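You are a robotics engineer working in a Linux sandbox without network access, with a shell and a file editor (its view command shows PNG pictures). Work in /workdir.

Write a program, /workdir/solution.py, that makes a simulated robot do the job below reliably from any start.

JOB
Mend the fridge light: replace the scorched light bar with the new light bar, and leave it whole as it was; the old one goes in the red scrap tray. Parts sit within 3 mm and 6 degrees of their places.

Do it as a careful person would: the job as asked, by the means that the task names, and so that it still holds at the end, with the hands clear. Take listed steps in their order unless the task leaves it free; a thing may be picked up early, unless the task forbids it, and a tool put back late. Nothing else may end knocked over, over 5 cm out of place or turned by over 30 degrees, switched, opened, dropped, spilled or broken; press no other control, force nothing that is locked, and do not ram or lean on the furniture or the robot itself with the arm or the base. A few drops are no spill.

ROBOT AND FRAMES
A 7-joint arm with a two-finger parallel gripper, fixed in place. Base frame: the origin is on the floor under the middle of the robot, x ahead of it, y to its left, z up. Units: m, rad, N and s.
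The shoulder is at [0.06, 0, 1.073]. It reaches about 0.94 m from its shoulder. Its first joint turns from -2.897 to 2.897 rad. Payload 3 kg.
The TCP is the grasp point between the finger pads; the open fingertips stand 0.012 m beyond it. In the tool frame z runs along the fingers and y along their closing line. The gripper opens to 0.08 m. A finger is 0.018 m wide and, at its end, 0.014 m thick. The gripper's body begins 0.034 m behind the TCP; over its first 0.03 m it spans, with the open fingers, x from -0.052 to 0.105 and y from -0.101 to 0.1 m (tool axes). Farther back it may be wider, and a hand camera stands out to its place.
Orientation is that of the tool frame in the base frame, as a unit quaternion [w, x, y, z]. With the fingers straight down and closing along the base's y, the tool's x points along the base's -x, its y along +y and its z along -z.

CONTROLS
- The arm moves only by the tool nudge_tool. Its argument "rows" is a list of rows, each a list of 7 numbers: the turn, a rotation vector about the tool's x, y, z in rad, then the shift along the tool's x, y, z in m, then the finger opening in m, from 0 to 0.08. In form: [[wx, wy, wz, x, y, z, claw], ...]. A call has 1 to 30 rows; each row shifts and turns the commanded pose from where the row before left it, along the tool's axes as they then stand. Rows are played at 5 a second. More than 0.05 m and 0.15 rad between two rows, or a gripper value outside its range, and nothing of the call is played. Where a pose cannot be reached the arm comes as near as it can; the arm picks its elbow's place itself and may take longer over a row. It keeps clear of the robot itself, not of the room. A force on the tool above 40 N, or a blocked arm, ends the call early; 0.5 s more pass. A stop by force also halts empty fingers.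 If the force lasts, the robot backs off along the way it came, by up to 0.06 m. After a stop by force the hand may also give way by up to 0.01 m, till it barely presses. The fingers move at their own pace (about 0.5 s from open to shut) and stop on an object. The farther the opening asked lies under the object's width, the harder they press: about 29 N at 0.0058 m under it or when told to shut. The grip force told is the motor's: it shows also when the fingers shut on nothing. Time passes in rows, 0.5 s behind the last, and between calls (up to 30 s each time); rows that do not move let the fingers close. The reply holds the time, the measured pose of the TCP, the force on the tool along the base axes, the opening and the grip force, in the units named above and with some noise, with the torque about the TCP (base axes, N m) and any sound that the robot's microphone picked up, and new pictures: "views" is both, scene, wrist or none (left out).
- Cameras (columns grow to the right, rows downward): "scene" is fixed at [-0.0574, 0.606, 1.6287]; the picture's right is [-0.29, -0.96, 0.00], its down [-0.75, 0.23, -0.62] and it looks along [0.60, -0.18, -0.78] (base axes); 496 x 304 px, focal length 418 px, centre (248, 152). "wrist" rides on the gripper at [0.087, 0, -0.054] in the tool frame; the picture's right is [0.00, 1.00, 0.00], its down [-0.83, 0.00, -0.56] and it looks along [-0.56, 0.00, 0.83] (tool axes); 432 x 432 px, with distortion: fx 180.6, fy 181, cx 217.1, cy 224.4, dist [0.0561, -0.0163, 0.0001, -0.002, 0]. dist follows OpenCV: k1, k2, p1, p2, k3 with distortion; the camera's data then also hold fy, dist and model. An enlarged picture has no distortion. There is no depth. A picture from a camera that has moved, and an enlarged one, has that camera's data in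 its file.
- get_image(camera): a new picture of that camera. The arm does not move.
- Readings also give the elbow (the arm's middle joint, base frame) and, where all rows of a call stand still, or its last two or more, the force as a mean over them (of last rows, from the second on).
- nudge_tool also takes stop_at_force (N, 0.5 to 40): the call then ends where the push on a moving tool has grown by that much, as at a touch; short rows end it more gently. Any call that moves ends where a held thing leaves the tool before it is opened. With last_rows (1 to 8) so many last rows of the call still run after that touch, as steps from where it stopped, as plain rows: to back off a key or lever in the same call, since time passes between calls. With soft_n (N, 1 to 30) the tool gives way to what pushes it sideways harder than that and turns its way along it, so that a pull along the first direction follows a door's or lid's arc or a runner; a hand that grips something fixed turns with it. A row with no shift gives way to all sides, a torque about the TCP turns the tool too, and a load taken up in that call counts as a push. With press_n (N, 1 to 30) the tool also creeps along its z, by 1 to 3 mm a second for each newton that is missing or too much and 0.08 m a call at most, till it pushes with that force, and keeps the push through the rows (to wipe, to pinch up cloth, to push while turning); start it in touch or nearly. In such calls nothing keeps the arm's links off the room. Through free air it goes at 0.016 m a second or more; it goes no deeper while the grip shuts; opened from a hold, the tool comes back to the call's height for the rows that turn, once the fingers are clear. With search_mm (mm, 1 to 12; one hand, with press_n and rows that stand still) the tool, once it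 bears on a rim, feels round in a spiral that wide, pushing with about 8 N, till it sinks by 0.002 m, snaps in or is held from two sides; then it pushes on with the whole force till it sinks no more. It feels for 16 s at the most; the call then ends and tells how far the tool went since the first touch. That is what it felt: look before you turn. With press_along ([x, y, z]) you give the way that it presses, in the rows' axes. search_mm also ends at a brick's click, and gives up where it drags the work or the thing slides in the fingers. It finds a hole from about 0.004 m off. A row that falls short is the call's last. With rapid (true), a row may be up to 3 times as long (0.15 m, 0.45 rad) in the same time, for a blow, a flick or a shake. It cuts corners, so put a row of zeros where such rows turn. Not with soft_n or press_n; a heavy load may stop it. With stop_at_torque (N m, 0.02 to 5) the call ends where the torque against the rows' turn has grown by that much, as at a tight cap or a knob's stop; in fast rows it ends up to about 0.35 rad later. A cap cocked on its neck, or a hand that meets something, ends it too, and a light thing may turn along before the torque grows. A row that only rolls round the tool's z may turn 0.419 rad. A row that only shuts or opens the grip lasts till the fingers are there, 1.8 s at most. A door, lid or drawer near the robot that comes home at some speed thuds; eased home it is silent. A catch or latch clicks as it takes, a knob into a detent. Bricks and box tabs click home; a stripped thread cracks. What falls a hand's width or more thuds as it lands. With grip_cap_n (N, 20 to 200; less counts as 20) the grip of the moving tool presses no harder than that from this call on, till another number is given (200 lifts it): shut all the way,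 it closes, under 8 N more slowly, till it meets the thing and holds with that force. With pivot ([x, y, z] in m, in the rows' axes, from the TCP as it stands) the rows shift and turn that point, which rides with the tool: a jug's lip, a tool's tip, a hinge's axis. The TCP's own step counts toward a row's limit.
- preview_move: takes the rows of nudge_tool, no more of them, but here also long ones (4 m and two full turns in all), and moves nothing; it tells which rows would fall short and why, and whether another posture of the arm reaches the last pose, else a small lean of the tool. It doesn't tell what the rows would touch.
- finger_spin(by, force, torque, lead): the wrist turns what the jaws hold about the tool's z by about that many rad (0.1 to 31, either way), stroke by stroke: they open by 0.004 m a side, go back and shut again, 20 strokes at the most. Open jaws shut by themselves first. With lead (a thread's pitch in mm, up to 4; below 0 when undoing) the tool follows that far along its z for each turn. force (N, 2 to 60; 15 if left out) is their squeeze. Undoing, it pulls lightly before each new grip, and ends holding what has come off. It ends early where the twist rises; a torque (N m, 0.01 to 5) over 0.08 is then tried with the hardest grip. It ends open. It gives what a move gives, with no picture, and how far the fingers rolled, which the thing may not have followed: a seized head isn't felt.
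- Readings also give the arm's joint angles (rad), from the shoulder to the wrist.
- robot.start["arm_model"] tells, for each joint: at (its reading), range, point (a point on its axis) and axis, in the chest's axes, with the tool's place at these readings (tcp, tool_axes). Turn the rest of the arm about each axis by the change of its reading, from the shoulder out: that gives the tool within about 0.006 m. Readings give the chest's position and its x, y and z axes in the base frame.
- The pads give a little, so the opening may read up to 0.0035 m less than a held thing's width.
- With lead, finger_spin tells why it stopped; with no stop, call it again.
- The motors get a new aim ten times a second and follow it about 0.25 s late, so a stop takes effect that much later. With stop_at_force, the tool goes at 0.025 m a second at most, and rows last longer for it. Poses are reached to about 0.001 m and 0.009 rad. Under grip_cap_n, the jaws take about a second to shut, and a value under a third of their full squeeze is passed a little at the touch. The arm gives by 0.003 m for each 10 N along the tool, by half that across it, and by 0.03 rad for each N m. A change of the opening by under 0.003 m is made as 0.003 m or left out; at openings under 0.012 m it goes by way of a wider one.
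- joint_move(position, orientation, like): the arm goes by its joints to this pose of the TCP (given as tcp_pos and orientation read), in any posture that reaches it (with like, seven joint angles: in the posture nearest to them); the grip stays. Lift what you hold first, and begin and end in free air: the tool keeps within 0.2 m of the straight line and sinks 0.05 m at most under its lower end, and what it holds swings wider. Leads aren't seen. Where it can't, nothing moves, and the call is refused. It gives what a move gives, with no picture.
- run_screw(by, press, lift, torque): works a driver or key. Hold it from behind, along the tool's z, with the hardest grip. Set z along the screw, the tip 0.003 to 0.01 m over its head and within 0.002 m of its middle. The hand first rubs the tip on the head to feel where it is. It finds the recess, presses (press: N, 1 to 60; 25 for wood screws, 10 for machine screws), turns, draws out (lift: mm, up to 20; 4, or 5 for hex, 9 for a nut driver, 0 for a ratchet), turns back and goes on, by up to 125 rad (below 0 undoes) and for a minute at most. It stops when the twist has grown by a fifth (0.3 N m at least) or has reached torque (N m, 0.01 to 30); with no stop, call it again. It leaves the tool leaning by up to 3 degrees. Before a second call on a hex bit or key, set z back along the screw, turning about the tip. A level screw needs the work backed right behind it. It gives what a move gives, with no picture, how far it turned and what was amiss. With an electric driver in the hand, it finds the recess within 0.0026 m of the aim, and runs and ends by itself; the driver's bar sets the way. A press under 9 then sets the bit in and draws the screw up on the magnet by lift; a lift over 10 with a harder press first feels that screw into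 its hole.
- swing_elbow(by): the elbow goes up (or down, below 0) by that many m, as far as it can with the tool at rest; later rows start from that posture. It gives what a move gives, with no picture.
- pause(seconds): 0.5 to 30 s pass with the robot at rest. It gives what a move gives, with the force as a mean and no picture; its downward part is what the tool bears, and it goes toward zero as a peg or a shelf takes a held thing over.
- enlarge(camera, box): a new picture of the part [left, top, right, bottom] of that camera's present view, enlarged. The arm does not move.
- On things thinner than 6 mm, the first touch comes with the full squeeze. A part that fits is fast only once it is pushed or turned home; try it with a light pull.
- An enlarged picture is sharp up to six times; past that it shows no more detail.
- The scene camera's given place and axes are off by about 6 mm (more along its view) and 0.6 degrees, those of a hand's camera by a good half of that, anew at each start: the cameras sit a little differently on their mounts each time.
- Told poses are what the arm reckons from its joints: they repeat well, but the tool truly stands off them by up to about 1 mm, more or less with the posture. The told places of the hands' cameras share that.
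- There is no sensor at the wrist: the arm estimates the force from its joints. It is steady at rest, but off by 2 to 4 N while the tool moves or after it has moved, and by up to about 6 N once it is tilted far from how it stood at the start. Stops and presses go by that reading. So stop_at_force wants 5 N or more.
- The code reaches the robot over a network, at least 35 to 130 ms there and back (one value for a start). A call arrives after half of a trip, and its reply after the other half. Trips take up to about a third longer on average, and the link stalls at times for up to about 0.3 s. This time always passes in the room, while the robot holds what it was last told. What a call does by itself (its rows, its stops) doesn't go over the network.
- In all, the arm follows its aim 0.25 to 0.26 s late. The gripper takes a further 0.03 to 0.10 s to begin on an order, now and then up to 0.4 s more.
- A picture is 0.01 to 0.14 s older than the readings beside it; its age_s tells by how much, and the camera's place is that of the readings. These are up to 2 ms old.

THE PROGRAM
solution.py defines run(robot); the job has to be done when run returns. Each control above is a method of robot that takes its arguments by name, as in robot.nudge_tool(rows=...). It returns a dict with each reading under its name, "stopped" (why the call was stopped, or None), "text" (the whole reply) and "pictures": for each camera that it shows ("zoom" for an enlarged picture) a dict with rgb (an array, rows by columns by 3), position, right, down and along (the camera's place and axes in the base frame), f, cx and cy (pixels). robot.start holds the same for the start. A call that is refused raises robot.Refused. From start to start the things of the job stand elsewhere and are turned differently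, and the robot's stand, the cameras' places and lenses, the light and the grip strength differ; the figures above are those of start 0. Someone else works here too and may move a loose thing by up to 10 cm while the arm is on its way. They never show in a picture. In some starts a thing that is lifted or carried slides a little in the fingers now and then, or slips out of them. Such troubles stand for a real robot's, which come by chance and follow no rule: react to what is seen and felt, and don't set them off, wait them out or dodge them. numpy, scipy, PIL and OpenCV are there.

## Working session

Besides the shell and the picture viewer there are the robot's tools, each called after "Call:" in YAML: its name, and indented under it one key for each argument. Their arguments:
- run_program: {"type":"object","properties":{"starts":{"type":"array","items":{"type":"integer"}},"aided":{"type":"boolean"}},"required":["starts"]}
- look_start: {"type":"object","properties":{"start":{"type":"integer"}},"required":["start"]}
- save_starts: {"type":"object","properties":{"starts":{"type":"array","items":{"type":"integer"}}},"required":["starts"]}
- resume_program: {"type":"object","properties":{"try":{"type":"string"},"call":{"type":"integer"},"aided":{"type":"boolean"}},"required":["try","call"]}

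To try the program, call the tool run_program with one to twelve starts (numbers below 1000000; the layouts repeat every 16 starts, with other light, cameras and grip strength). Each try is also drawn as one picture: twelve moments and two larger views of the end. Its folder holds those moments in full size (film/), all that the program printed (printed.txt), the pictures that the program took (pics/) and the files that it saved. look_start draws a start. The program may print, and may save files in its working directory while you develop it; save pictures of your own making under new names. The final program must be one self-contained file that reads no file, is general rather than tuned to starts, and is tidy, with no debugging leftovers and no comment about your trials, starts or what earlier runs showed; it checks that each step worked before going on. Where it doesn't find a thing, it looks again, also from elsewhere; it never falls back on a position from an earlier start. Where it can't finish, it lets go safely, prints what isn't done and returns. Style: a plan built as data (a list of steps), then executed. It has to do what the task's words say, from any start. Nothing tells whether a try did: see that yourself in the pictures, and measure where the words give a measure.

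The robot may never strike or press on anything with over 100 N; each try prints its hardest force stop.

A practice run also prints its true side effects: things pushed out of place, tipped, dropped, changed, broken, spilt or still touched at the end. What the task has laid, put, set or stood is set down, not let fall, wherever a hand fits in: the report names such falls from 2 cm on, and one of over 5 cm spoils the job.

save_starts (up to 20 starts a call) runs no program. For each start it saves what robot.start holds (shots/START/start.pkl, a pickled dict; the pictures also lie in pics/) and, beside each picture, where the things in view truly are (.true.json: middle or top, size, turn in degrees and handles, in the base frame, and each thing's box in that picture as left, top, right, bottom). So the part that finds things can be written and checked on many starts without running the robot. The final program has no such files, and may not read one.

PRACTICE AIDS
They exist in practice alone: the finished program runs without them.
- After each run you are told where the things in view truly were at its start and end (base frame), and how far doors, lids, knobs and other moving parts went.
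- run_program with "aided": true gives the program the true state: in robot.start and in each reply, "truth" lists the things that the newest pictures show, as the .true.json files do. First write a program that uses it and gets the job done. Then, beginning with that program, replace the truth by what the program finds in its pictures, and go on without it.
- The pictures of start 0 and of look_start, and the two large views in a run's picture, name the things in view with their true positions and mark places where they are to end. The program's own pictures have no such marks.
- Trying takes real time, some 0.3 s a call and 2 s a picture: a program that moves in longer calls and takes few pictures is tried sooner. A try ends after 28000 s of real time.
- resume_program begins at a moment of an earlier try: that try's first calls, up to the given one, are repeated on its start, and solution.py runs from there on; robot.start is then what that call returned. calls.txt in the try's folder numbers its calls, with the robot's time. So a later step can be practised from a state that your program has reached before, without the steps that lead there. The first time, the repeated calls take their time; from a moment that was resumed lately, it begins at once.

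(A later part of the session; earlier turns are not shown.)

```bash
cd /workdir && sed -n 1,420p dev/src/e_job.py
```

```text
# ---------------------------------------------------------------- the job

@dataclass(eq=False)
class Thing:
    name: str
    kind: Kind
    seat: np.ndarray = None  # where it belongs, in the jig's frame
    pose: np.ndarray = None  # where it was last seen or left
    lost: bool = False       # known not to be there any more
    upset: bool = False      # it may have toppled, or be leaning on something

    def solids(self):
        return [moved(self.pose, solid) for solid in self.kind.bulk]


# How far a fit may stray from its guess: along and about a thing's x, y and z.
LYING = (0.02, 0.02, 0.0005, 0.002, 0.002, 0.2)
FIXED = (0.001, 0.001, 0.00001, 0.00001, 0.00001, 0.005)
SEATED = (0.002, 0.001, 0.00002, 0.0002, 0.0002, 0.01)
GRIPPED = (0.003, 0.00002, 0.003, 0.0002, 0.05, 0.0002)
ASKEW = (0.005, 0.001, 0.005, 0.05, 0.1, 0.05)
LEANING = (0.005, 0.005, 0.003, 0.1, 0.1, 0.1)


class Job:
    """Keeps track of where everything is, and carries out the plan's steps."""

    USUAL_BENCH_HEIGHT = 0.74  # a first guess only: the jig is then measured and touched
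    HOVER = 0.052              # how far over a grasp or a resting place the hand stops to look
    OVER_PINS = 0.078          # the height over the bench at which a part is clear of the jig
    ATTEMPTS = 10
    NUDGES = [(0, 0), (0, 0), (0.001, 0), (-0.001, 0), (0, 0.001), (0, -0.001)]

    def __init__(self, robot):
        self.robot = robot
        self.arm = Arm(robot)
        self.eye = Eye(robot, self.arm)
        self.jig, self.tray = Thing("jig", COVERED_JIG), Thing("scrap tray", TRAY)
        self.leaflet = Thing("leaflet", LEAFLET)
        self.parts = {name: Thing(name, kind, pose(at)) for name, (kind, at) in SEATS.items()}
        self.bench = self.USUAL_BENCH_HEIGHT
        self.chart = None   # the bench from above
        self.held = None    # the part in the hand
        self.grip = None    # its pose in the tool's frame
        self.sure = False   # whether that pose has been borne out by a picture
        self.off_centre = 0.0  # how far to one side the camera shows a part between the fingers
        self.met = {}       # where the hand first met each of the light's parts
        self.blocked = []   # resting places that turned out not to be free

    # ---- room to move

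    def others(self, *but):
        things = [self.jig, self.tray, self.leaflet, *self.parts.values()]
        return [t for t in things if not (t.pose is None or t.lost or t in (self.held, *but))]

    def gap(self, points, things):
        """The least distance from the points to these things; below zero inside one."""
        gaps = [1.0]
        for thing in things:
            local = moved(inv(thing.pose), points)
            gaps += [(local @ planes[:, :3].T + planes[:, 3]).max(1).min()
                     for planes in thing.kind.bounds]
        return min(gaps)

    def clearance(self, poses, opening, loaded=False):
        """The least room that the hand, with what it holds if loaded, has at these poses."""
        load = [moved(self.grip, self.held.kind.skin)] if loaded and self.held else []
        bulky, points = np.vstack([HAND_BODY, *load]), np.vstack([hand_points(opening), *load])
        return min(min(moved(T, bulky)[:, 2].min() for T in poses) - self.bench,
                   self.gap(np.vstack([moved(T, points) for T in poses]), self.others()))

    def usable(self, T, opening, margin, spare=0.0):
        """Whether the hand can come straight down to this pose."""
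        way = [raised(T, height) for height in (0, self.HOVER / 2, self.HOVER)]
        return (all(self.arm.reaches(at, spare) for at in way)
                and self.clearance(way, opening) > margin)

    def travel(self, goal, opening=None):
        """Go up, across and down to a pose, by the lowest way that is clear."""
        arm = self.arm
        arm.claw = arm.claw if opening is None else opening
        width = max(arm.width, arm.claw)
        margin = min(0.014, self.clearance([arm.aim, goal], width, loaded=True) - 0.001)
        for path in arm.routes(goal):
            way = arm.waypoints(path, step=0.015)
            if (all(arm.reaches(T, -0.004, -0.1) for T in way)
                    and self.clearance(way, width, loaded=True) > margin):
                return arm.glide(*path, goal, step=0.02 if self.held else 0.04)
        raise Setback("there is no clear way for the hand")

    # ---- finding things

    def stations(self, target):
        """Poses from which to look over the bench round a point, the best first."""
        distance, bearing = self.arm.polar(target)
        for inward, swing, height in ((0.1, 0, 0.36), (0, 0.25, 0.3), (0, -0.25, 0.3),
                                      (0.2, 0, 0.33), (0.1, 0.7, 0.38), (0.1, -0.7, 0.38)):
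            radius, angle = np.clip(distance - inward, 0.42, 0.7), bearing + swing
            x, y = self.arm.shoulder[:2] + radius * np.array([np.cos(angle), np.sin(angle)])
            upright = pose((x, y, self.bench + height), (0, 0, angle + np.pi))
            yield upright @ pose(turn=(0, 0.22, 0)) @ DOWN

    def screens(self, thing):
        """The solids that may hide parts of a thing."""
        solids = [solid for other in self.others(thing) for solid in other.solids()]
        if self.held and self.held is not thing:
            solids.append(moved(self.arm.at @ self.grip, self.held.kind.box))
        return solids

    def measure(self, thing, views, guesses, slack, reach, enough=0.5):
        """Update a thing's pose if it shows near a guess and, if in doubt, which way up it is."""
        in_doubt = thing.upset and thing.kind in thing.kind.postures and slack is not SEATED
        upright, best = thing.kind.postures[0], enough
        for kind in thing.kind.postures if in_doubt else [thing.kind]:
            starts = [guess @ pose(turn=(0, 0, 2 * np.pi * k / kind.headings))
                      for guess in guesses for k in range(kind.headings)]
            found, support = fit_pose(views, kind, starts, slack, reach, self.screens(thing))
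            if support > best:
                if in_doubt and upright in TELLERS:
                    kind, found = TELLERS[upright](views[-1], kind, found)
                thing.kind, thing.pose, thing.lost, best = kind, found, False, support + 0.02
            if best > (0.99 if upright is CLIP else 0.62):
                break
        return best > enough

    def search(self, thing, view, target):
        """Take a close look at each place where a view's colours suggest that a thing may be."""
        kind = thing.kind
        level = kind.sketch[0][1][0, 2]
        chart = Chart(view, (*target[:2], self.bench + level), 0.55)
        turns = [0] if kind is CLIP else np.arange(0, np.pi, 0.1)
        for score, x, y, heading in chart.matches(kind.sketch, turns, 6 if kind is CLIP else 4):
            middle = np.array([x, y, self.bench + level])
            slack = (0.02, 0.02, 0.01, 0.002, 0.002, 0.2) if thing is self.jig else LYING
            if kind is CLIP:  # it lies on the first thing that the line of sight meets
                sight = np.linspace(shift_of(view.camera), middle, 150)
                solid = [t for t in self.others(self.leaflet) if t.kind not in CLIP.postures]
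                middle = next((p for p in sight if self.gap([p - (0, 0, level)], solid) < 0), middle)
                slack = LEANING if middle[2] > sight[-1, 2] else LYING
            guess = pose(middle - (0, 0, level), (0, 0, heading))
            taken = [t for t in self.others(thing) if norm(shift_of(t.pose - guess)) < 0.012]
            if score > 0.04 and not taken and self.gap([middle], self.others(thing, self.jig)) > 0:
                closer = self.eye.shoot(moved(guess, np.vstack(kind.bulk)))
                if self.measure(thing, [closer], [guess], slack, 0.012):
                    return True
        return False

    def rummage(self, part, views):
        """Look for a long part that may have fallen onto something, round where it was lost."""
        middle = levelled(part.pose)
        middle[2, 3] = self.bench + 0.035
        views.append(self.eye.shoot(moved(middle, block(0.36, 0.16, -0.035, 0.05))))
        if len(views) < 2:
            return False
        guesses = [self.jig.pose @ part.seat, *scour(views[-2:], part.kind, middle)]
        return self.measure(part, views[-2:], guesses, LEANING, 0.004, enough=0.55)

    def spot_leaflet(self, view):
        """Find the leaflet, which faces the robot from behind the work, so as to keep off it."""
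        middle = moved(view.tool, (-0.1, 0, 0.4))
        chart = Chart(view, (*middle[:2], self.bench), 0.6, cell=0.005)
        turns = self.arm.polar(middle)[1] - np.pi / 2 + np.arange(-1.2, 1.2, 0.05)
        (score, x, y, heading), = chart.matches(LEAFLET.sketch, turns, 1)
        if score > (0.5 if self.leaflet.pose is None else 0.72):
            guess = pose((x, y, self.bench), (0, 0, heading))
            self.leaflet.pose = fit_pose([view], LEAFLET, [guess], LYING, 0.02)[0]

    def hunt(self, things, target):
        """Look for things from one station after another till they are found."""
        views = []
        for station in self.stations(target):
            self.travel(station, None if self.held else WIDE_OPEN)
            view = self.eye.shoot()
            self.spot_leaflet(view)
            if self.chart is None and self.jig not in things:
                self.chart = Chart(view, (*target[:2], self.bench), 0.55)
            things = [thing for thing in things if not (
                self.search(thing, view, target)
                or thing.upset and thing.kind is not CLIP and self.rummage(thing, views))]
            if not things:
                return
        raise Stuck("could not find the " + " and the ".join(thing.name for thing in things))

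    def workplace(self):
        """The middle of the bench's part within reach, as the scene camera shows it."""
        picture = self.robot.start["pictures"]["scene"]
        view = View(picture, white_balance(picture["rgb"]))
        chart = Chart(view, (*self.arm.shoulder[:2], self.bench), 0.8, cell=0.01)
        rows, columns = np.nonzero(chart.likeness("bench", unseen=0) > 0.5)
        points = chart.origin + chart.cell * np.c_[columns, rows, 0 * rows]
        points = points[norm((points - self.arm.shoulder)[:, :2], axis=1) < 0.8]
        return points.mean(0) if len(points) else shift_of(self.arm.at)

    def over_jig(self, turn=0.0, back=0.0):
        return self.jig.pose @ pose((0, 0, 0.125), (0, 0, turn)) @ pose((-back, 0, 0)) @ DOWN

    def place_jig(self, found):
        """Take this for the jig's pose, with the light as it is at the start."""
        self.jig.pose, self.bench = self.arm.easier(levelled(found) @ DOWN) @ DOWN, found[2, 3]
        for part in self.parts.values():
            if part.kind is not NEW_BAR:
                part.pose = self.jig.pose @ part.seat

    def calibrate(self):
        """Fix the camera's mounting and the jig's pose by three views and a touch on the cover."""
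        arm, outline = self.arm, moved(self.jig.pose, COVERED_JIG.shape.corners)
        views = [self.eye.shoot(outline)]
        for turns in ((-1.5, -1.1, -0.7), (1.5, 1.1, 0.7), (0,)):
            poses = [self.over_jig(turn, back * bool(turn)) for back in (0.04, 0) for turn in turns]
            poses = [T for T in poses if arm.reaches(T) and self.clearance([T], WIDE_OPEN) > 0.01]
            if poses:
                self.travel(poses[0], WIDE_OPEN)
                views.append(self.eye.shoot(outline))
        if not poses:
            raise Stuck("the light is out of reach")
        cover = self.parts["cover"]
        top = cover.seat[2, 3] + COVER.size[2] + FINGERTIP
        arm.claw = 0.02
        touched = (arm.feel_towards(self.jig.pose @ pose((0, 0, top + 0.008)) @ DOWN, step=0.005)
                   or arm.feel_towards(self.jig.pose @ pose((0, 0, top - 0.015)) @ DOWN))
        jig = raised(self.jig.pose, arm.at[2, 3] - top - self.bench)
        arm.claw = WIDE_OPEN
        arm.follow(self.over_jig())
        if not touched:
            raise Stuck("the cover is not where it shows")

        def sight(view):
            return view, view.screens([]), lambda x: (
                inv(view.camera @ pose(x[:3], x[3:6])) @ jig @ pose((*x[6:8], 0), (0, 0, x[8])))
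        sights, slack = list(map(sight, views)), [0.003] * 3 + [0.005] * 3 + [0.01, 0.01, 0.03]
        x, support = max((fit_edges(sights, COVERED_JIG.shape, slack, reach)
                          for reach in (0.012, 0.02, 0.03)), key=lambda fit: fit[1])
        if support < 0.5:
            raise Stuck("the jig does not show clearly")
        self.eye.correction = pose(x[:3], x[3:6])
        self.jig.kind = JIG
        self.place_jig(jig @ pose((*x[6:8], 0), (0, 0, x[8])))

    def survey(self):
        self.hunt([self.jig], self.workplace())
        self.place_jig(self.jig.pose)
        self.calibrate()
        middle = moved(self.jig.pose, (0.1, -0.02, 0))
        self.hunt([self.tray, self.parts["new bar"]], middle)

    def seated(self, thing):
        """Whether a thing is in its seat, or on the way there down its pins."""
        if thing.seat is None:
            return False
        off = inv(self.jig.pose @ thing.seat) @ thing.pose
        return (norm(off[:2, 3]) < 0.003 and abs(off[2, 3]) < 0.003 and not thing.kind.righted
                and norm(turn_of(off)[:2 if thing.kind.round else 3]) < 0.04)

    def sunk(self, thing):
        """Whether a thing is a clip that has fallen into the slot of the seated reflector."""
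        over_slot = (abs((inv(self.jig.pose) @ thing.pose)[:2, 3]) < (0.04, 0.009)).all()
        return thing.kind in CLIP.postures and over_slot and self.seated(self.parts["reflector"])

    def flat(self, thing):
        """Whether a thing lies flat on the bench or in the tray."""
        return thing.pose[2, 3] < self.bench + 0.007 and thing.pose[2, 2] > np.cos(0.04)

    def glance(self, thing):
        """Look for a thing where it should be, from where the hand is."""
        if self.seated(thing):
            view = self.eye.shoot(np.vstack([moved(self.jig.pose, JIG.bulk[0]), *thing.solids()]))
            self.measure(self.jig, [view], [self.jig.pose], FIXED, 0.001)
            slack, reach = SEATED, 0.002
        else:
            view = self.eye.shoot(moved(thing.pose, thing.kind.box))
            slack, reach = LYING if self.flat(thing) else LEANING, 0.006
        thing.lost = not self.measure(thing, [view], [thing.pose], slack, reach)
        return not thing.lost

    def find(self, thing):
        """Bring the hand over a thing and measure it there; hunt for it if it has gone."""
        for _ in range(3):
            if thing.lost:
                thing.kind, thing.upset = thing.kind.postures[0], thing is not self.tray
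                self.hunt([thing], shift_of(thing.pose))
            if thing is self.tray:
                self.travel(raised(self.tray_spot() @ inv(self.grip), 0.07))
            elif self.seated(thing) or self.sunk(thing):
                self.travel(self.over_jig(), WIDE_OPEN)
            else:
                grasp, opening = self.grasp_for(thing)
                self.travel(raised(grasp, self.HOVER), opening)
            if self.glance(thing):
                return
        raise Setback(f"the {thing.name} does not show clearly")

    def lies(self, part, goal):
        """Whether a part, as last measured, is where this goal wants it."""
        if goal == "seat":
            return self.seated(part)
        corners = moved(inv(self.tray.pose), moved(part.pose, part.kind.box))
        in_tray = (abs(corners) < (0.09, 0.055, 0.03)).all()
        return in_tray if goal == "tray" else self.flat(part) and not part.kind.righted

    # ---- choosing grasps and resting places

    def grasp_for(self, part):
        """The plainest reachable and free tool pose to take a part with, and the opening.

        A toppled part is taken at a slant, so that the hand can then turn it far the other way.
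        """
        kind = part.kind
        if self.seated(part):
            at = pose(shift_of(part.pose), (0, 0, heading_of(self.jig.pose)))
            return raised(at, kind.grip_z) @ DOWN, kind.opening
        turns = np.arange(12) * np.pi / 6 if kind.round else [0, np.pi]
        if kind.righted and not kind.righted.righted:  # it has to be turned the one way
            turns = [0, np.pi / 2] if kind is LYING_CLIP else [0]
        sides = sorted(itertools.product(turns, (0, np.pi) if kind.righted else [0]), key=lambda side: (
            -np.cos(heading_of(part.pose) + sum(side) - heading_of(self.jig.pose))))
        most = max(0.004, (kind.size[0] / 2 - 0.016) * (not kind.righted))
        options = grid(span(-most, most, max(most / 4, 0.004)), np.linspace(-0.8, 0.8, 17),
                       (0, 0.12, -0.12), (0, 0.17, -0.17, 0.33, -0.33) if most > 0.01 else [0],
                       (0, -0.008, 0.012), (0, 0.003, 0.0055), range(len(sides)))
        best = (0, SLANT * bool(kind.righted), 0, 0, 0, 0, 0)
        costs = (abs(options - best) / (min(0.03, most / 2), 0.12, 0.06, 0.12, 0.02, 0.002, 50)).sum(1)
        if kind is LYING_CLIP:  # taken by its ends it can only be shifted
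            costs += 20 * np.array(sides)[options[:, -1].astype(int), 0]
        for margin in (0.005, 0.002, 0):
            for along, pitch, roll, skew, wider, higher, side in options[costs.argsort()]:
                opening, (turn, flip) = min(kind.opening + wider, WIDE_OPEN), sides[int(side)]
                grasp = (part.pose @ pose(turn=(0, 0, turn))
                         @ pose((kind.grip_x + along, 0, kind.grip_z + higher), (0, 0, skew))
                         @ pose(turn=(roll, 0, 0)) @ tool_over(pitch, flip))
                lowest = moved(grasp, np.vstack(fingers(opening)))[:, 2].min() - self.bench
                grasp = raised(grasp, max(0, 0.0015 - lowest))
                if self.usable(grasp, opening, margin, spare=0.004):
                    return grasp, opening
        raise Crowded(f"the {part.name} cannot be reached")

    def resting(self):
        """The held part's pose over a level spot, turned as far towards upright as the hand can."""
        kind, hand, wanted = self.held.kind, inv(self.grip), np.eye(4)
        if kind.righted:  # on the first of two turns either end may go up: the one that is held
            way = np.sign(moved(hand, (0, 0, -0.05))[0]) if kind.righted.righted else 1
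            wanted = pose(turn=(0, -way * np.pi / 2, 0))
        fingers_way = (wanted @ hand)[:3, 2]
        axis, slant = np.cross(fingers_way, (0, 0, -1)), np.arccos(np.clip(-fingers_way[2], -1, 1))
        underside = np.vstack([kind.shape.corners if kind.righted else kind.box,
                               moved(hand, np.vstack(fingers(kind.opening)))])
        for angle in span(0, slant, 0.03):
            lean = pose(turn=angle * axis / max(norm(axis), 1e-9)) @ wanted
            middle, lowest = moved(lean, kind.box).mean(0), moved(lean, underside)[:, 2].min()
            lean = pose((*-middle[:2], -lowest)) @ lean
            if moved(lean @ hand, HAND_BODY)[:, 2].min() > 0.005:
                break
        return lean

    def settled(self, kind, T):
        """The pose in which a part ends up on the bench if it is let go at this one."""
        x, y, _ = (T @ kind.lie @ inv((kind.righted or kind).lie))[:3, 0]
        return pose((*moved(T, kind.box).mean(0)[:2], self.bench), (0, 0, np.arctan2(y, x)))

    def free_spot(self):
        """Bare bench for the held part: near the jig, far from the edge, out of later steps' way."""
        kind, lean = self.held.kind, self.resting()
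        after = kind.righted or kind
        room, inland = self.chart.room()
        needed = [moved(self.tray.pose @ pose((0, 0, 0.02)) @ tool_over(0, flip), hand_points(0.04))
                  for flip in (0, np.pi)]
        bar = self.parts["new bar"]
        if bar in self.others() and not self.seated(bar):
            with suppress(Crowded):
                grasp, opening = self.grasp_for(bar)
                needed.append(moved(grasp, hand_points(opening)))
        offsets = grid(np.arange(-0.45, 0.6, 0.0125), np.arange(-0.35, 0.35, 0.0125), [0])
        shelter = np.minimum(inland[self.chart.cells(moved(self.jig.pose, offsets))], 0.22)
        own_side = shift_of(self.held.seat) * (2, 2, 0)
        offsets = offsets[(norm(offsets - own_side, axis=1) - 1.8 * shelter).argsort()]
        for margin, border in ((0.009, 0.04), (0.009, 0.025), (0.004, 0.015)):
            for offset in offsets:
                spot = self.jig.pose @ pose(offset)
                if kind.righted:  # the hand can lean farthest across the arm
                    bearing = self.arm.polar(shift_of(spot))[1]
                    spot = pose(shift_of(spot), (0, 0, bearing + np.pi / 2))
                skin = moved(spot, after.skin)
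                if not (room[self.chart.cells(skin)].min() > border
                        and all(norm(shift_of(spot - bad)) > 0.06 for bad in self.blocked)
                        and self.usable(raised(spot, after.grip_z) @ DOWN, after.opening, margin, 0.02)
                        and self.gap(skin, self.others()) > min(border, 0.03)
                        and self.gap(np.vstack(needed), [Thing("", after, pose=spot)]) > 0.004):
                    continue
                for turned in (spot @ lean, spot @ pose(turn=(0, 0, np.pi)) @ lean):
                    hold = self.settled(kind, turned) @ pose((after.grip_x, 0, after.grip_z + 0.003))
                    if self.usable(turned @ inv(self.grip), kind.opening, 0.003, 0.01) and (
                            not after.righted or any(
                                self.usable(hold @ tool_over(SLANT, flip), after.opening, 0.002, 0.02)
                                for flip in (0, np.pi))):
                        return turned
        raise Stuck(f"there is no room to lay the {self.held.name} down")

    def tray_spot(self):
        """The most level pose on the tray's floor at which the hand can let the held bar go."""
        kind = self.held.kind
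        options = grid((0, 0.012, -0.012), (0, 0.009, -0.009), (0, 0.15, -0.15),
                       np.linspace(-0.32, 0.32, 9), np.linspace(-0.32, 0.32, 9))
        costs = abs(options) @ (1 / 0.03, 1 / 0.02, 1 / 0.3, 1 / 0.08, 1 / 0.04)
        for x, y, skew, roll, pitch in options[costs.argsort()]:
            lean = pose(turn=(0, 0, skew)) @ pose(turn=(roll, 0, 0)) @ pose(turn=(0, pitch, 0))
            lowest = moved(lean, kind.box)[:, 2].min()
            spots = [self.tray.pose @ pose((x, y, TRAY_FLOOR[2] - lowest), (0, 0, turn)) @ lean
                     for turn in (0, np.pi)]
            for spot in sorted(spots, key=lambda T: -T[:3, 0] @ self.jig.pose[:3, 0]):
                if (self.usable(spot @ inv(self.grip), kind.opening - 0.004, 0.004, 0.006)
                        and self.gap(moved(spot, kind.skin), self.others()) > 0.003):
                    return spot
        raise Stuck("the scrap tray cannot be reached")

    # ---- handling parts

    def check_grip(self):
        """Notice by the fingers' opening when the part is not, or no longer, between them."""
        part = self.held
        if abs(self.arm.width + 0.001 - part.kind.size[1]) > 0.0035:
```

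```bash
cd /workdir && sed -n 421,900p dev/src/e_job.py
```

```text
            last, seat = self.arm.at @ self.grip, self.jig.pose @ part.seat
            part.lost, part.upset = norm((last - seat)[:2, 3]) > 0.01, True
            part.pose, self.held = last if part.lost else seat, None
            self.arm.set_fingers(part.kind.opening)
            raise Setback(f"the {part.name} is not in the hand")

    def inspect_grip(self):
        """Measure how the held part sits between the fingers, in which it may have slid."""
        self.check_grip()
        part, kind = self.held, self.held.kind
        view = self.eye.shoot(moved(self.arm.at @ self.grip, kind.box))
        expected, screens = view.tool @ self.grip, self.screens(part)
        slack = GRIPPED if self.off_centre else (GRIPPED[0], 0.0005, *GRIPPED[2:])
        near = [expected @ pose((x, 0, z)) for x, z in
                ((0, 0), (0.0012, 0), (-0.0012, 0), (0, 0.0012), (0, -0.0012))]
        found, support = fit_pose([view], kind, near, slack, 0.002, screens)
        if support < 0.75:
            far = [expected @ pose((x, 0, z), (0, pitch, 0)) for x, z, pitch in
                   grid((0, 0.005, -0.005, 0.01, -0.01), (0, -0.005), (0, 0.12, -0.12))]
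            other, better = fit_pose([view], kind, far, ASKEW, 0.004, screens)
            if better > support + 0.12:
                found, support = other, better
        self.sure = support > 0.55
        if self.sure:
            self.grip = inv(view.tool) @ found
            self.off_centre = self.off_centre or self.grip[1, 3]

    def pick(self, part):
        arm, kind = self.arm, part.kind
        grasp, opening = self.grasp_for(part)
        seated = self.seated(part)
        self.travel(raised(grasp, 0.03 if seated else self.HOVER), opening)
        if arm.feel_towards(grasp, step=0.005):
            blocked = arm.at[2, 3] - grasp[2, 3] > 0.003
            arm.follow(raised(arm.aim, self.HOVER if blocked else 0.001))
            if blocked:
                raise Setback(f"something is in the way of the {part.name}")
        arm.set_fingers(0.0, rows=5)
        grip = inv(arm.at) @ part.pose
        pitch, turn = np.arctan2(grip[0, 2], -grip[2, 2]), 0.0
        if kind.righted and not kind.round:
            turn = np.round(np.arctan2(-grip[1, 0], -grip[1, 1]) / (np.pi / 2)) * np.pi / 2
        self.grip = (pose((grip[0, 3], self.off_centre, grip[2, 3]), (0, -pitch, 0))
                     @ DOWN @ pose(turn=(0, 0, turn)))
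        self.held, self.sure = part, kind.round or abs(grip[1, 1]) > 0.997
        top = raised(grasp, self.OVER_PINS - part.seat[2, 3] if seated else self.HOVER)
        try:
            self.check_grip()
            if seated:
                self.met.setdefault(part.name, shift_of(arm.at @ self.grip))
                arm.follow(raised(grasp, 0.016), step=0.003)
        finally:
            arm.glide(top, step=0.015)
        self.check_grip()

    def fish(self, clip):
        """Slide a clip to the middle of the reflector's slot, and there take it by its top."""
        arm, rails = self.arm, clip.seat[2, 3] + FINGERTIP
        grasp = arm.easier(self.jig.pose @ pose((0, 0, rails), (0, 0, np.pi / 2)) @ DOWN)
        aside = self.jig.pose[:3, 0] * (inv(self.jig.pose) @ clip.pose)[0, 3]
        self.travel(raised(pose(aside) @ grasp, 0.025), 0.0)
        arm.feel_towards(pose(aside) @ grasp)
        arm.rub_towards(pose(-aside) @ arm.aim)
        arm.glide(raised(grasp, 0.025), step=0.01)
        arm.set_fingers(0.045)
        arm.feel_towards(raised(grasp, -0.002))
        arm.set_fingers(0.0, rows=5)
        self.held, self.sure, clip.kind = clip, False, CLIP
        self.grip = pose((0, self.off_centre, FINGERTIP + 0.009)) @ DOWN
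        arm.glide(raised(grasp, 0.035), step=0.005)
        self.check_grip()

    def let_go(self, opening, then):
        self.held.pose, self.held = self.arm.at @ self.grip, None
        self.arm.set_fingers(opening)
        self.arm.glide(raised(self.arm.aim, 0.04), step=0.02)
        self.arm.glide(then)

    def lay(self, spot, opening):
        """Lower the held part to a resting place until it is felt to bear, and let go."""
        arm, part = self.arm, self.held
        self.travel(raised(spot @ inv(self.grip), self.HOVER))
        if not part.kind.righted:
            self.inspect_grip()
        goal = spot @ inv(self.grip)
        if not arm.feel_towards(raised(goal, 0.005), step=0.005):
            arm.feel_towards(raised(goal, -0.008))
        self.check_grip()
        if arm.at[2, 3] - goal[2, 3] > 0.005:
            self.blocked.append(spot)
            arm.follow(raised(goal, self.HOVER))
            raise Setback(f"something lies where the {part.name} was to go")
        self.let_go(opening, raised(goal, self.HOVER))
        part.pose, part.kind = self.settled(part.kind, part.pose), part.kind.righted or part.kind
        part.pose = raised(part.pose, TRAY_FLOOR[2] * self.lies(part, "tray"))

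    def drag(self, part):
        """Draw a part that the fingers cannot get round to where they can, under their tips."""
        arm, kind, others = self.arm, part.kind, self.others(part)
        skin, inland = moved(part.pose, kind.skin), self.chart.room()[1]
        least = min(self.gap(skin, others), 0.003) - 0.001
        tops = [pose(moved(part.pose, (0, 0, kind.size[2])) + (0, 0, FINGERTIP + 0.005),
                     (0, 0, heading_of(part.pose) + k * np.pi / 2)) @ DOWN for k in range(4)]
        hands = [moved(levelled(part.pose) @ pose((x, 0, kind.grip_z)) @ DOWN,
                       hand_points(kind.opening)) for x in np.array([-0.35, 0, 0.35]) * kind.size[0]]
        ways = []
        for shift in grid(span(-0.09, 0.09, 0.015), span(-0.09, 0.09, 0.015), [0]):
            top = next((T for T in tops if shift.any() and self.usable(T, 0, 0.002)
                        and self.usable(pose(shift) @ T, 0, 0.002)), None)
            if (top is not None and inland[self.chart.cells(skin + shift)].min() > 0.03
                    and all(self.gap(skin + t * shift, others) > least for t in span(0, 1, 0.2))):
                room = max(self.gap(hand + shift, others) for hand in hands)
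                ways.append((min(room, 0.012) - 0.08 * norm(shift), top, shift))
        if not ways:
            raise Stuck(f"the {part.name} cannot be reached")
        _, top, shift = max(ways, key=lambda way: way[0])
        self.travel(raised(top, 0.02), 0.0)
        if arm.feel_towards(top, step=0.005) or arm.feel_towards(raised(top, -0.015)):
            arm.rub_towards(pose(shift) @ arm.aim)
        part.pose, part.lost = pose(shift) @ part.pose, True
        arm.glide(raised(arm.aim, self.HOVER), step=0.02)

    def seat_for_hand(self, part):
        """A part's seat, brought into line with where the hand met the two clips on their pins."""
        first, second = moved(inv(self.jig.pose), [self.met["first clip"], self.met["second clip"]])
        aside, skew = (first + second)[1] / 2, (first - second)[1] / (PINS[0] - PINS[1])
        return self.jig.pose @ pose((0, aside, 0), (0, 0, skew)) @ part.seat

    def fit(self, nudge):
        """Lower the held part into its seat, push it home if it is a push fit, and let go."""
        arm, part = self.arm, self.held
        seat = self.seat_for_hand(part)
        above = raised(seat, self.OVER_PINS - part.seat[2, 3])
        self.travel(above @ inv(self.grip))
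        self.inspect_grip()
        if not self.plainly_held():
            raise Setback(f"the {part.name} sits badly in the hand")
        goal = seat @ pose((*nudge, 0)) @ inv(self.grip)
        entry = 0.003 if part.kind in (COVER, DIFFUSER) else PIN_TOP - part.seat[2, 3]

        def height():
            self.check_grip()
            return arm.at[2, 3] - goal[2, 3]

        arm.snapped = False
        if not (arm.feel_towards(raised(goal, entry + 0.004), step=0.005)
                or arm.feel_towards(raised(goal, 0.004), step=0.004)):
            arm.feel_towards(raised(goal, -0.006))
        bears = 0.0045 if part.kind.snaps else 0.0015
        if bears < height() < entry + 0.003:
            arm.feel_for_hole()
        if part.kind.snaps and height() < bears:
            arm.press()
        if not (arm.snapped if part.kind.snaps else height() < bears):
            arm.glide(raised(arm.aim, 0.02), above @ inv(self.grip), step=0.01)
            raise Setback(f"the {part.name} does not go into its seat")
        self.let_go(part.kind.opening, self.over_jig())
        part.pose = self.jig.pose @ part.seat

    def plainly_held(self):
        """Whether the grip is good enough to fit the part with."""
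        kind = self.held.kind
        x, _, z = shift_of(inv(self.grip))
        return (self.sure and not kind.righted and abs(x) < 0.003 + 0.13 * kind.size[0]
                and -0.0015 < z - kind.grip_z < 0.005
                and (abs(turn_of(self.grip @ DOWN)) < (0.02, 0.11, 0.02)).all())

    def move(self, name, goal):
        """Bring a part to the bench, the tray or its seat, and see that it lies there."""
        part, trouble = self.parts[name], "it does not lie right"
        nudges = itertools.cycle(self.NUDGES)
        for _ in range(self.ATTEMPTS):
            try:
                if isinstance(trouble, Crowded):
                    trouble = "it lies out of reach"
                    self.drag(part)
                if self.held:
                    self.check_grip()
                else:
                    self.find(part)
                    if goal == "bench" and self.lies(part, goal):
                        return
                    (self.fish if self.sunk(part) else self.pick)(part)
                if goal == "seat" and self.plainly_held():
                    self.fit(next(nudges))
                elif goal == "tray":
                    self.find(self.tray)
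                    self.lay(self.tray_spot(), part.kind.opening - 0.004)
                else:
                    self.lay(self.free_spot(), part.kind.opening)
                if not part.kind.righted and self.glance(part) and self.lies(part, goal):
                    return
            except Setback as setback:
                trouble = setback
        raise Stuck(f"gave up on the {name}: {trouble}")

    def withdraw(self):
        """Leave the hand empty and well above the bench."""
        arm = self.arm
        for _ in range(3):
            with suppress(Setback, Stuck):
                if self.held:
                    self.check_grip()
                    self.lay(self.free_spot(), self.held.kind.opening)
        with suppress(Setback):
            if self.held:
                start = arm.aim
                arm.feel_towards(raised(start, self.bench - start[2, 3]), step=0.005)
                self.let_go(self.held.kind.opening, start)
        with suppress(Setback):
            if self.jig.pose is not None:
                self.travel(next(self.stations(shift_of(self.jig.pose))), WIDE_OPEN)


def run(robot):
    job = Job(robot)
    for number, (_, action, *arguments) in enumerate(PLAN):
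        try:
            getattr(job, action)(*arguments)
        except (Setback, Stuck, robot.Refused) as trouble:
            print(f"Stopped: {trouble}.")
            print("Not done: " + "; ".join(step[0] for step in PLAN[number:]) + ".")
            break
    with suppress(robot.Refused):
        job.withdraw()
```

```bash
cd /workdir && cat dev/src/z_debug.py dev/src/x_drop.py dev/mk.sh dev/drop.sh dev/pk.py; ls; ls tries 2>/dev/null | tail -20
```

```text
# ================================================================ DEV ONLY
import time as _time, pickle as _pickle, traceback as _tb, os as _os, sys as _sys
np.set_printoptions(precision=2, suppress=True, linewidth=220)
_D = dict(n=0, job=None, cmd=None, last=None, t0=_time.process_time(), pic=0)
def _log(*a):
    with open('log.txt', 'a') as f: print(*a, file=f)
def _tw(T): return ' '.join('%.1f' % v for v in shift_of(T) * 1000) + ' | ' + ' '.join('%.0f' % v for v in turn_of(T) * 1000)
def _rel(T):
    j = _D['job']
    return T if j is None or j.jig.pose is None else inv(j.jig.pose) @ T
class _Robot:
    def __init__(s, r): s._r = r; s.start = r.start; s.Refused = r.Refused
    def __getattr__(s, name):
        def call(**kw):
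            _D['n'] += 1
            r = getattr(s._r, name)(**kw)
            if r.get('truth'): _D['truth'] = r['truth']
            if 'heard' in r.get('text', '') and not _D.get('keys'): _D['keys'] = 1; _log('KEYS', list(r), r.get('heard'))
            if name == 'enlarge':
                _D['pic'] += 1
                _log('  #%d pic %s' % (_D['n'], kw['box']), *[(t['name'], t['centre'], t['yaw'], t['tilt']) for t in r.get('truth') or [] if t['name'] not in ('leaflet', 'red scrap tray')])
            elif 'tcp_pos' in r:
                known = ('t:','tcp_pos','orientation','force','wrist_torque','width','grip_force','joint','elbow','chest','pictures','truth','stopped in','stops so far','joints allow','mean force')
                w, x, y, z = r['orientation']; at = pose(r['tcp_pos'], Rotation.from_quat([x, y, z, w]).as_rotvec())
                goal = _D['job'].arm.aim
                for row in kw.get('rows', []): goal = goal @ pose(row[3:6], row[:3])
                opts = {k: v for k, v in kw.items() if k not in ('rows', 'grip_cap_n')}
                _log('  #%d t%.1f n%d' % (_D['n'], r['t'], len(kw.get('rows', []))), opts or '', 'at', _tw(_rel(at) @ DOWN), ' err', _tw(inv(goal @ DOWN) @ at @ DOWN), ' F', r['force'], 'w%.1f/%.0f g%.0f q7 %.2f,%.2f,%.2f' % (r['width'] * 1000, kw['rows'][-1][6] * 1000 if 'rows' in kw else -1, r['grip_force'], *np.array(r['joint angles'])[[6,5,2]]), (r['stopped'] or '')[:60].replace('the force on the tool changed by as much as', 'touch'), [x for x in r['text'].split('\n') if not x.startswith(known)] or '')
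            return r
        return call
def _draw(view, shape, Tcam, screens, name):
    im = np.clip(view.rgb, 0, 255).astype(np.uint8)[:, :, ::-1].copy()
    try:
        c = moved(Tcam, shape.corners)
        i, j, t, normal, tint = edge_samples(view, shape, c, screens)
        at = view.pixels(c[i] + t * (c[j] - c[i]))
        if len(i):
            off, found = nearest_edges(view, at, normal, tint, 2.0)
            for a, o, g in zip(at, off, found):
                cv2.circle(im, tuple((a * 16).astype(int).tolist()), 12, (0, 255, 0) if g and abs(o) < 1.3 else (0, 0, 255) if g else (255, 0, 255), -1, cv2.LINE_AA, 4)
    except Exception as e: _log('draw', repr(e))
    _os.makedirs('fit', exist_ok=True)
    cv2.imwrite('fit/%s.jpg' % name, im, [cv2.IMWRITE_JPEG_QUALITY, 88])
_vi = View.__init__
def _v(self, picture, *a): _vi(self, picture, *a); self.raw = picture['rgb']
View.__init__ = _v
_fit_pose = fit_pose
def _kname(kind):
    own = [k for k, v in globals().items() if v is kind and k.isupper()]
    if own: return own[0]
    return _kname(kind.postures[0]) + {0: '_END', 1: '_SIDE', 2: '_BACK'}[int(abs(kind.lie[:3, 2]).argmax())]
def _vd(view): return dict(jpg=cv2.imencode('.png', view.raw)[1], gains=_D['job'].eye.gains, camera=view.camera, tool=view.tool, hand=view.hand, focal=view.focal, centre=view.centre)
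def fit_pose(views, kind, guess, slack, reach, hidden_by=()):
    T, sup = _fit_pose(views, kind, guess, slack, reach, hidden_by); view = views[-1]
    name = _kname(kind); guess = np.reshape(guess, (-1, 4, 4))[0]
    _log('    fit %s sup %.2f  at %s  moved %s' % (name, sup, _tw(_rel(T)), _tw(inv(guess) @ T)))
    _D['k'] = _D.get('k', 0) + 1
    tag = '%03d_%d_%s' % (_D['n'], _D['k'], name)
    _draw(view, kind.shape, inv(view.camera) @ T, view.screens(hidden_by), tag)
    _pickle.dump(dict(jpg=cv2.imencode('.png', view.raw)[1], n=_D['n'], name=name, gains=_D['job'].eye.gains, camera=view.camera, tool=view.tool, hand=view.hand, focal=view.focal, centre=view.centre, guess=guess, slack=slack, reach=reach, hidden=hidden_by, T=T, sup=sup, jig=_D['job'].jig.pose, more=[_vd(v) for v in views[:-1]], truth=_D.get('truth'), middle=_D.get('middle')), open('fit/%s.pk' % tag, 'wb'))
    return T, sup
_scour = scour
def scour(views, kind, middle):
    t = _time.process_time(); _D['middle'] = middle; r = _scour(views, kind, middle); _log('    scour %.1f s' % (_time.process_time() - t)); return r
_matches = Chart.matches
def _m(self, sketch, turns, count=4):
    r = _matches(self, sketch, turns, count); _log('    matches', sketch[0][0], np.array(r).round(3).tolist()); return r
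Chart.matches = _m
def _wrap(cls, name):
    f = getattr(cls, name)
    def g(self, *a, **k):
        _log(name, *[getattr(x, 'name', x) for x in a if isinstance(x, (str, Thing))], '(cpu %.1f)' % (_time.process_time() - _D['t0']))
        try: r = f(self, *a, **k)
        except (Setback, Stuck) as e:
            if not hasattr(e, 'told'): e.told = 1; _log('!!', type(e).__name__, e); _D.setdefault('ev', []).append(str(e))
            raise
        if name == 'calibrate': _log('   correction', _tw(self.eye.correction), 'jig', _tw(self.jig.pose))
        if name in ('inspect_grip', 'pick'): _log('   grip', _tw(inv(self.grip) @ DOWN))
        return r
    setattr(cls, name, g)
for _n in ('move', 'hunt', 'calibrate', 'pick', 'lay', 'fit', 'inspect_grip', 'withdraw', 'find', 'drag', 'fish'): _wrap(Job, _n)
_init = Job.__init__
def _i(self, robot): _init(self, robot); _D['job'] = self
Job.__init__ = _i
_run = run
def run(robot):
    try: _run(_Robot(robot))
    except Exception: _log(_tb.format_exc()); print(_tb.format_exc()[-600:])
    print('calls', _D['n'], 'pics', _D['pic'], _D.get('ev', ''))

# ---- simulated slips
_rng = np.random.default_rng(int(abs(hash(str(_time.time()))) % 1e9))
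_P = dict(p=1.0, most=1, who=None)
_D['drops'] = {}
_pick0 = Job.pick
def _pick(self, part):
    _D['doom'] = None
    
    if _rng.random() < _P['p'] and _D['drops'].get(part.name, 0) < _P['most'] and (not _P['who'] or any(w in part.name for w in _P['who'].split())):
        _D['doom'] = [int(_rng.choice([0, 0, 1, 2, 2, 3, 3, 4, 5])), part.pose[2, 3]]
    return _pick0(self, part)
Job.pick = _pick
_ga = _Robot.__getattr__
def _ga2(s, name):
    call = _ga(s, name)
    if name != 'nudge_tool': return call
    def f(**kw):
        j, doom = _D['job'], _D.get('doom')
        if not (j.held and doom) or set(kw) - {'rows', 'grip_cap_n'}: return call(**kw)
        T = j.arm.aim; rows = kw['rows']
        for k, row in enumerate(rows):
            T = T @ pose(row[3:6], row[:3])
            if (T @ j.grip)[2, 3] - doom[1] > 0.02 and any(abs(v) > 1e-4 for v in row[:6]):
                doom[0] -= 1
                if doom[0] < 0: break
        else: return call(**kw)
        _D['doom'] = None; _D['drops'][j.held.name] = _D['drops'].get(j.held.name, 0) + 1
        _log('DROP', j.held.name, _tw(_rel(T @ j.grip)))
        w = min(0.08, j.held.kind.size[1] + 0.012)
        rows = rows[:k] + [r[:6] + [w] for r in rows[k:k + 2]] + [[0] * 6 + [w]]
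        call(**{**kw, 'rows': rows})
        r = dict(call(rows=[[0.0] * 7] * 3, grip_cap_n=40)); r['stopped'] = 'stopped in row 1: the held thing left the tool'
        return r
    return f
_Robot.__getattr__ = _ga2
#!/bin/bash
cd /workdir/dev/src
cat a_head.py b_models.py c_vision.py d_arm.py e_job.py > ../main.py
if [ "$1" = final ]; then cp ../main.py /workdir/solution.py; else cat ../main.py z_debug.py $1 > /workdir/solution.py; fi
cd /workdir && python3 -c "import solution" && wc -l dev/main.py
#!/bin/bash
# drop.sh p most who
cd /workdir; (cat dev/src/x_drop.py; echo "_P.update(p=$1, most=$2, who='$3')") > dev/src/x_run.py; dev/mk.sh x_run.py
import sys,pickle,glob,cv2,numpy as np
sys.path.insert(0,'/workdir/dev')
import main as M
from main import *
def load(pat):
    f=sorted(glob.glob('/workdir/runs/%s.pk'%pat))[0]
    d=pickle.load(open(f,'rb')); raw=cv2.imdecode(d['jpg'],1)
    c=d['camera']
    pic=dict(rgb=raw,f=d['focal'],cx=d['centre'][0]+.5,cy=d['centre'][1]+.5,position=c[:3,3],right=c[:3,0],down=c[:3,1],along=c[:3,2])
    v=View(pic,d['gains']); v.tool=d['tool']; v.hand=d['hand']; d['view']=v; d['file']=f
    return d
def tw(T): return ' '.join('%.1f' % v for v in shift_of(T) * 1000) + ' | ' + ' '.join('%.0f' % v for v in turn_of(T) * 1000)
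def draw(view, shape, T, hidden, s=2, dots=True):
    im=np.clip(view.rgb,0,255).astype(np.uint8)[:,:,::-1].copy()
    im=cv2.resize(im,None,fx=s,fy=s,interpolation=cv2.INTER_CUBIC)
    if dots:
        c=moved(inv(view.camera)@T,shape.corners)
        i,j,t,normal,tint=edge_samples(view,shape,c,view.screens(hidden))
        at=view.pixels(c[i]+t*(c[j]-c[i]))
        if len(i):
            off,found=nearest_edges(view,at,normal,tint,2.0)
            for a,o,g in zip(at,off,found):
                cv2.circle(im,tuple(((a+.5)*s*16-8).astype(int).tolist()),20,(0,255,0) if g and abs(o)<1.3 else (0,0,255) if g else (255,0,255),-1,cv2.LINE_AA,4)
    return im
dev
pics
runs
shots
solution.py
start0
```

```bash
cd /workdir && cat dev/lg.py; cat dev/dr.py; grep -l "fish" */031_start*/printed.txt 2>/dev/null
```

```text
import sys,re,glob
# condensed log: lg.py run [from] [to] [v]
f=glob.glob('/workdir/runs/%s*/log.txt'%sys.argv[1])[0]
a=int(sys.argv[2]) if len(sys.argv)>2 else 0; b=int(sys.argv[3]) if len(sys.argv)>3 else 99999; v=len(sys.argv)>4
n=0
for l in open(f):
    l=l.rstrip(); m=re.match(r'  #(\d+) ',l)
    if m: n=int(m.group(1))
    if not a<=n<=b: continue
    if ' pic [' in l:
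        if v and sys.argv[4]=='t': print(l)
        continue
    if m and not v and not ('stopped' in l or 'heard' in l or 'press' in l or "['" in l): continue
    l=re.sub(r"\{'stop_at_force': (\d+)\}",r'saf\1',l); l=re.sub(r' \(cpu [\d.]+\)','',l); l=re.sub(r' q7 \S+','',l); l=re.sub(r' err .*? F ',' F ',l)
    l=re.sub(r'stopped in row (\d+): touch.*?( \[|$)',r'TOUCH\2',l)
    if not v and re.match(r'(find|inspect_grip|    fit JIG)',l): continue
    print(l[:200])
import sys,re,glob
# per drop: what the truth was afterwards and what the fits found
for f in sorted(glob.glob('/workdir/runs/%s/log.txt'%sys.argv[1])):
    print('==',f.split('/')[-2]); L=open(f).read().split('\n'); k=int(sys.argv[2]) if len(sys.argv)>2 else 14
    for i,l in enumerate(L):
        if l.startswith('DROP') or 'left the tool' in l:
            name=re.match(r'DROP ([a-z ]+) ',l); name=name.group(1) if name else '?'
            key={'cover':'light cover','new bar':'new light bar','scorched bar':'scorched light bar','first clip':'push clip','second clip':'push clip'}.get(name,name)
            print(l[:80]); n=0; told=False
            for m in L[i+1:]:
                if ' pic [' in m and not told:
                    t=re.findall(r"\('%s', [^)]*\)"%key,m)
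                    if t: print('    truth',m.split()[0],*t); told=True
                if re.match(r'    (fit (?!LEAF|JIG)|scour)|!!|hunt',m) and 'on its way' not in m:
                    print('  ',re.sub(r'  moved.*| \(cpu.*','',m)[:110]); n+=1
                if re.match('pick|move|withdraw',m) or n>=k: print('  ',m[:20]); break
```

```bash
cd /workdir && python3 dev/lg.py 031_start15 55 82 t | cut -c1-260 | head -70; ls runs | tail -30; grep -l "^fish" runs/031*/log.txt
```

```text
  #55 t96.3 n11  at 174.4 0.6 67.1 | -0 0 2  F [-0.1, -0.8, 1.6] w15.1/0 g33
inspect_grip
  #56 pic [175, 258, 247, 330] ('new light bar', [0.592, 0.336, 0.746], 106.0, 0) ('reflector', [0.485, 0.4, 0.792], -90.0, 0) ('diffuser', [0.423, 0.224, 0.746], -90.0, 0) ('push clip', [0.485, 0.456, 0.804], -90.0, 0) ('push clip', [0.485, 0.225, 0.8], -90.0
    fit CLIP sup 1.00  at 174.8 0.5 53.0 | -1 8 2  moved 0.5 -0.0 0.5 | 0 10 -0
   grip -0.7 0.1 14.7 | -0 -7 -0
  #57 t99.0 n10 saf6 at 173.4 0.4 19.8 | 4 -7 -1  F [-0.3, -0.7, 0.8] w15.1/0 g33
  #58 t100.5 n7 saf6 at 173.4 0.1 14.9 | 4 -7 0  F [-0.9, -0.4, 0.7] w15.1/0 g32 stopped in row 5: the force on the tool changed by as much a
  #59 t101.6 n2  at 173.4 0.1 14.8 | 4 -7 0  F [-0.9, -0.4, 0.7] w36.2/36 g0
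  #60 t102.8 n3  at 174.5 0.3 54.4 | 4 -7 0  F [-1.0, 0.6, 0.5] w36.2/36 g0
  #61 t103.6 n1  at 174.0 -0.6 66.3 | 4 -7 0  F [-0.5, -0.1, 0.3] w36.2/36 g0
  #62 pic [176, 203, 248, 275] ('new light bar', [0.592, 0.336, 0.746], 106.0, 0) ('reflector', [0.485, 0.4, 0.792], -90.0, 0) ('diffuser', [0.423, 0.224, 0.746], -90.0, 0) ('push clip', [0.485, 0.456, 0.804], -90.0, 0) ('push clip', [0.485, 0.226, 0.747], -90
    fit CLIP sup 1.00  at 173.8 0.2 0.6 | -0 -0 0  moved -0.3 0.2 0.6 | -0 -0 -0
move second clip bench
find second clip
  #63 t106.3 n10  at -0.1 0.2 124.8 | -0 3 -3  F [0.3, 0.0, 0.7] w79.7/80 g0
  #64 pic [100, 77, 324, 301] ('new light bar', [0.592, 0.336, 0.746], 106.0, 0) ('reflector', [0.485, 0.4, 0.792], -90.0, 0) ('diffuser', [0.423, 0.224, 0.746], -90.0, 0) ('push clip', [0.485, 0.456, 0.804], -90.0, 0) ('push clip', [0.485, 0.226, 0.747], -90.
    fit JIG sup 0.90  at 0.0 -0.1 0.0 | 0 -0 0  moved 0.0 -0.1 0.0 | 0 -0 0
    fit CLIP sup 1.00  at -57.3 -0.0 56.0 | -0 -0 1  moved -1.4 -0.0 0.0 | -0 -0 0
pick second clip
  #65 t108.3 n6  at -57.9 -0.1 101.2 | -3 0 -3  F [0.2, -0.7, 0.6] w35.8/36 g0
  #66 t110.3 n7 saf6 at -57.2 0.2 70.9 | -1 -1 -3  F [-1.0, -0.7, 0.6] w35.8/36 g0
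  #67 t112.5 n5  at -57.2 0.2 70.9 | -1 -1 -3  F [-1.2, -0.7, 0.7] w15.1/0 g33
  #68 t114.3 n6  at -57.2 0.1 87.8 | -1 -1 -3  F [-1.3, -0.1, -1.0] w15.1/0 g33  ['heard: pop']
  #69 t115.0 n1  at -57.2 0.1 93.1 | -3 0 -3  F [-1.2, -0.4, -0.2] w15.1/0 g33
   grip 0.1 0.1 14.9 | -0 -1 -0
lay
DROP second clip -113.2 -16.1 78.1 | -0 1 -0
  #70 t116.8 n5  at -132.3 -21.5 93.2 | -4 -1 -3  F [1.1, -0.3, 0.5] w28.3/28 g0
  #71 t118.1 n3  at -132.1 -21.4 93.2 | -4 -1 -3  F [1.1, -0.2, 0.4] w0.0/0 g25
!! Setback the arm was stopped on its way
  #72 t119.3 n2  at -132.1 -21.4 93.2 | -4 -1 -3  F [1.0, -0.2, 0.5] w36.0/36 g0
find second clip
hunt
  #73 t123.3 n17  at -53.1 -80.6 359.7 | 69 213 -646  F [0.0, 0.0, 0.4] w79.9/80 g0
  #74 pic [0, 0, 432, 432] ('new light bar', [0.592, 0.336, 0.746], 106.0, 0) ('reflector', [0.485, 0.4, 0.792], -90.0, 0) ('diffuser', [0.423, 0.224, 0.746], -90.0, 0) ('push clip', [0.474, 0.496, 0.775], -90.0, 0) ('push clip', [0.485, 0.226, 0.747], -90.0, 
    matches white [[0.889, 0.68, 0.536, -1.498]]
    fit LEAFLET sup 0.89  at -129.7 193.7 0.0 | 0 0 69  moved 6.1 -1.9 0.0 | 0 0 -4
    matches green [[0.311, 0.486, 0.508, 0.0], [0.057, 0.931, 0.268, 0.0], [0.056, 0.954, 0.273, 0.0], [0.056, 0.889, 0.258, 0.0], [0.056, 0.814, 0.24, 0.0], [0.056, 0.856, 0.25, 0.0]]
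  #75 pic [163, 121, 235, 193] ('new light bar', [0.592, 0.336, 0.746], 106.0, 0) ('reflector', [0.485, 0.4, 0.792], -90.0, 0) ('diffuser', [0.423, 0.224, 0.746], -90.0, 0) ('push clip', [0.474, 0.496, 0.775], -90.0, 0) ('push clip', [0.485, 0.226, 0.747], -90
    fit CLIP sup 1.00  at -105.1 -2.0 5.2 | -0 3 1571  moved -1.0 -0.4 0.1 | 2 2 0
  #76 t159.7 n20  at -108.3 -3.3 77.4 | -0 -198 -0  F [-0.8, -0.5, 0.2] w48.0/48 g0
  #77 pic [175, 207, 247, 279] ('new light bar', [0.592, 0.336, 0.746], 106.0, 0) ('reflector', [0.485, 0.4, 0.792], -90.0, 0) ('diffuser', [0.423, 0.224, 0.746], -90.0, 0) ('push clip', [0.474, 0.496, 0.775], -90.0, 0) ('push clip', [0.485, 0.226, 0.747], -90
    fit CLIP sup 0.50  at -112.4 -13.1 5.4 | -0 3 1571  moved -11.1 7.3 0.1 | 0 0 -0
    fit UPTURNED_CLIP sup 0.40  at -110.1 -11.3 5.3 | -0 3 1571  moved -9.3 5.0 0.0 | 0 -0 -0
    fit LYING_CLIP sup 0.44  at -111.4 -13.6 5.3 | -3 -2 -2531  moved -11.6 6.4 0.0 | -0 -0 2181
hunt
  #78 t164.8 n20  at -28.2 -65.6 360.1 | 74 207 -696  F [0.0, -0.5, 0.5] w79.9/80 g0
  #79 pic [0, 0, 432, 432] ('new light bar', [0.592, 0.336, 0.746], 106.0, 0) ('reflector', [0.485, 0.4, 0.792], -90.0, 0) ('diffuser', [0.423, 0.224, 0.746], -90.0, 0) ('push clip', [0.474, 0.496, 0.775], -90.0, 0) ('push clip', [0.485, 0.226, 0.747], -90.0, 
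    matches white [[0.879, 0.676, 0.539, -1.497]]
    fit LEAFLET sup 0.97  at -129.4 193.3 0.0 | 0 0 69  moved 9.2 1.8 0.0 | 0 0 -4
    matches green [[0.293, 0.483, 0.51, 0.0], [0.277, 0.486, 0.225, 0.0], [0.058, 0.691, 0.17, 0.0], [0.058, 0.973, 0.223, 0.0], [0.058, 0.651, 0.163, 0.0], [0.058, 0.623, 0.158, 0.0]]
  #80 pic [180, 126, 252, 198] ('new light bar', [0.592, 0.336, 0.746], 106.0, 0) ('reflector', [0.485, 0.4, 0.792], -90.0, 0) ('diffuser', [0.423, 0.224, 0.746], -90.0, 0) ('push clip', [0.474, 0.496, 0.775], -90.0, 0) ('push clip', [0.485, 0.226, 0.747], -90
    fit CLIP sup 0.69  at -106.3 -3.3 5.2 | -5 23 1571  moved 0.4 -1.6 -0.0 | 11 17 0
    fit UPTURNED_CLIP sup 1.00  at -105.6 -4.0 5.0 | 2 28 1571  moved -0.3 -2.3 -0.2 | 19 17 0
  #81 t201.0 n19  at -104.8 -3.6 77.4 | -18 -83 1  F [-0.3, 0.5, -0.2] w48.0/48 g0
  #82 pic [175, 204, 247, 276] ('new light bar', [0.592, 0.336, 0.746], 106.0, 0) ('reflector', [0.485, 0.4, 0.792], -90.0, 0) ('diffuser', [0.423, 0.224, 0.746], -90.0, 0) ('push clip', [0.474, 0.496, 0.775], -90.0, 0) ('push clip', [0.485, 0.226, 0.747], -90
    fit CLIP sup 0.33  at -115.6 -15.1 5.4 | 2 28 1571  moved -11.1 10.0 0.0 | 0 -0 -0
    fit UPTURNED_CLIP sup 0.31  at -114.0 -14.8 5.3 | 2 28 1571  moved -10.8 8.3 0.0 | 0 -0 -0
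    fit LYING_CLIP sup 0.34  at -116.6 -13.7 5.4 | -30 -9 -2269  moved -9.7 10.9 0.0 | -0 0 2444
hunt
022_start9
023_start3
024_start3
025_start15
025_start3
025_start6
025_start9
026_start1
026_start10
026_start12
026_start13
026_start15
026_start5
027_start0
027_start11
027_start14
027_start2
027_start4
027_start5
027_start7
027_start8
028_start11
029_start11
030_start2
031_start1
031_start11
031_start15
031_start2
031_start3
031_start9
```

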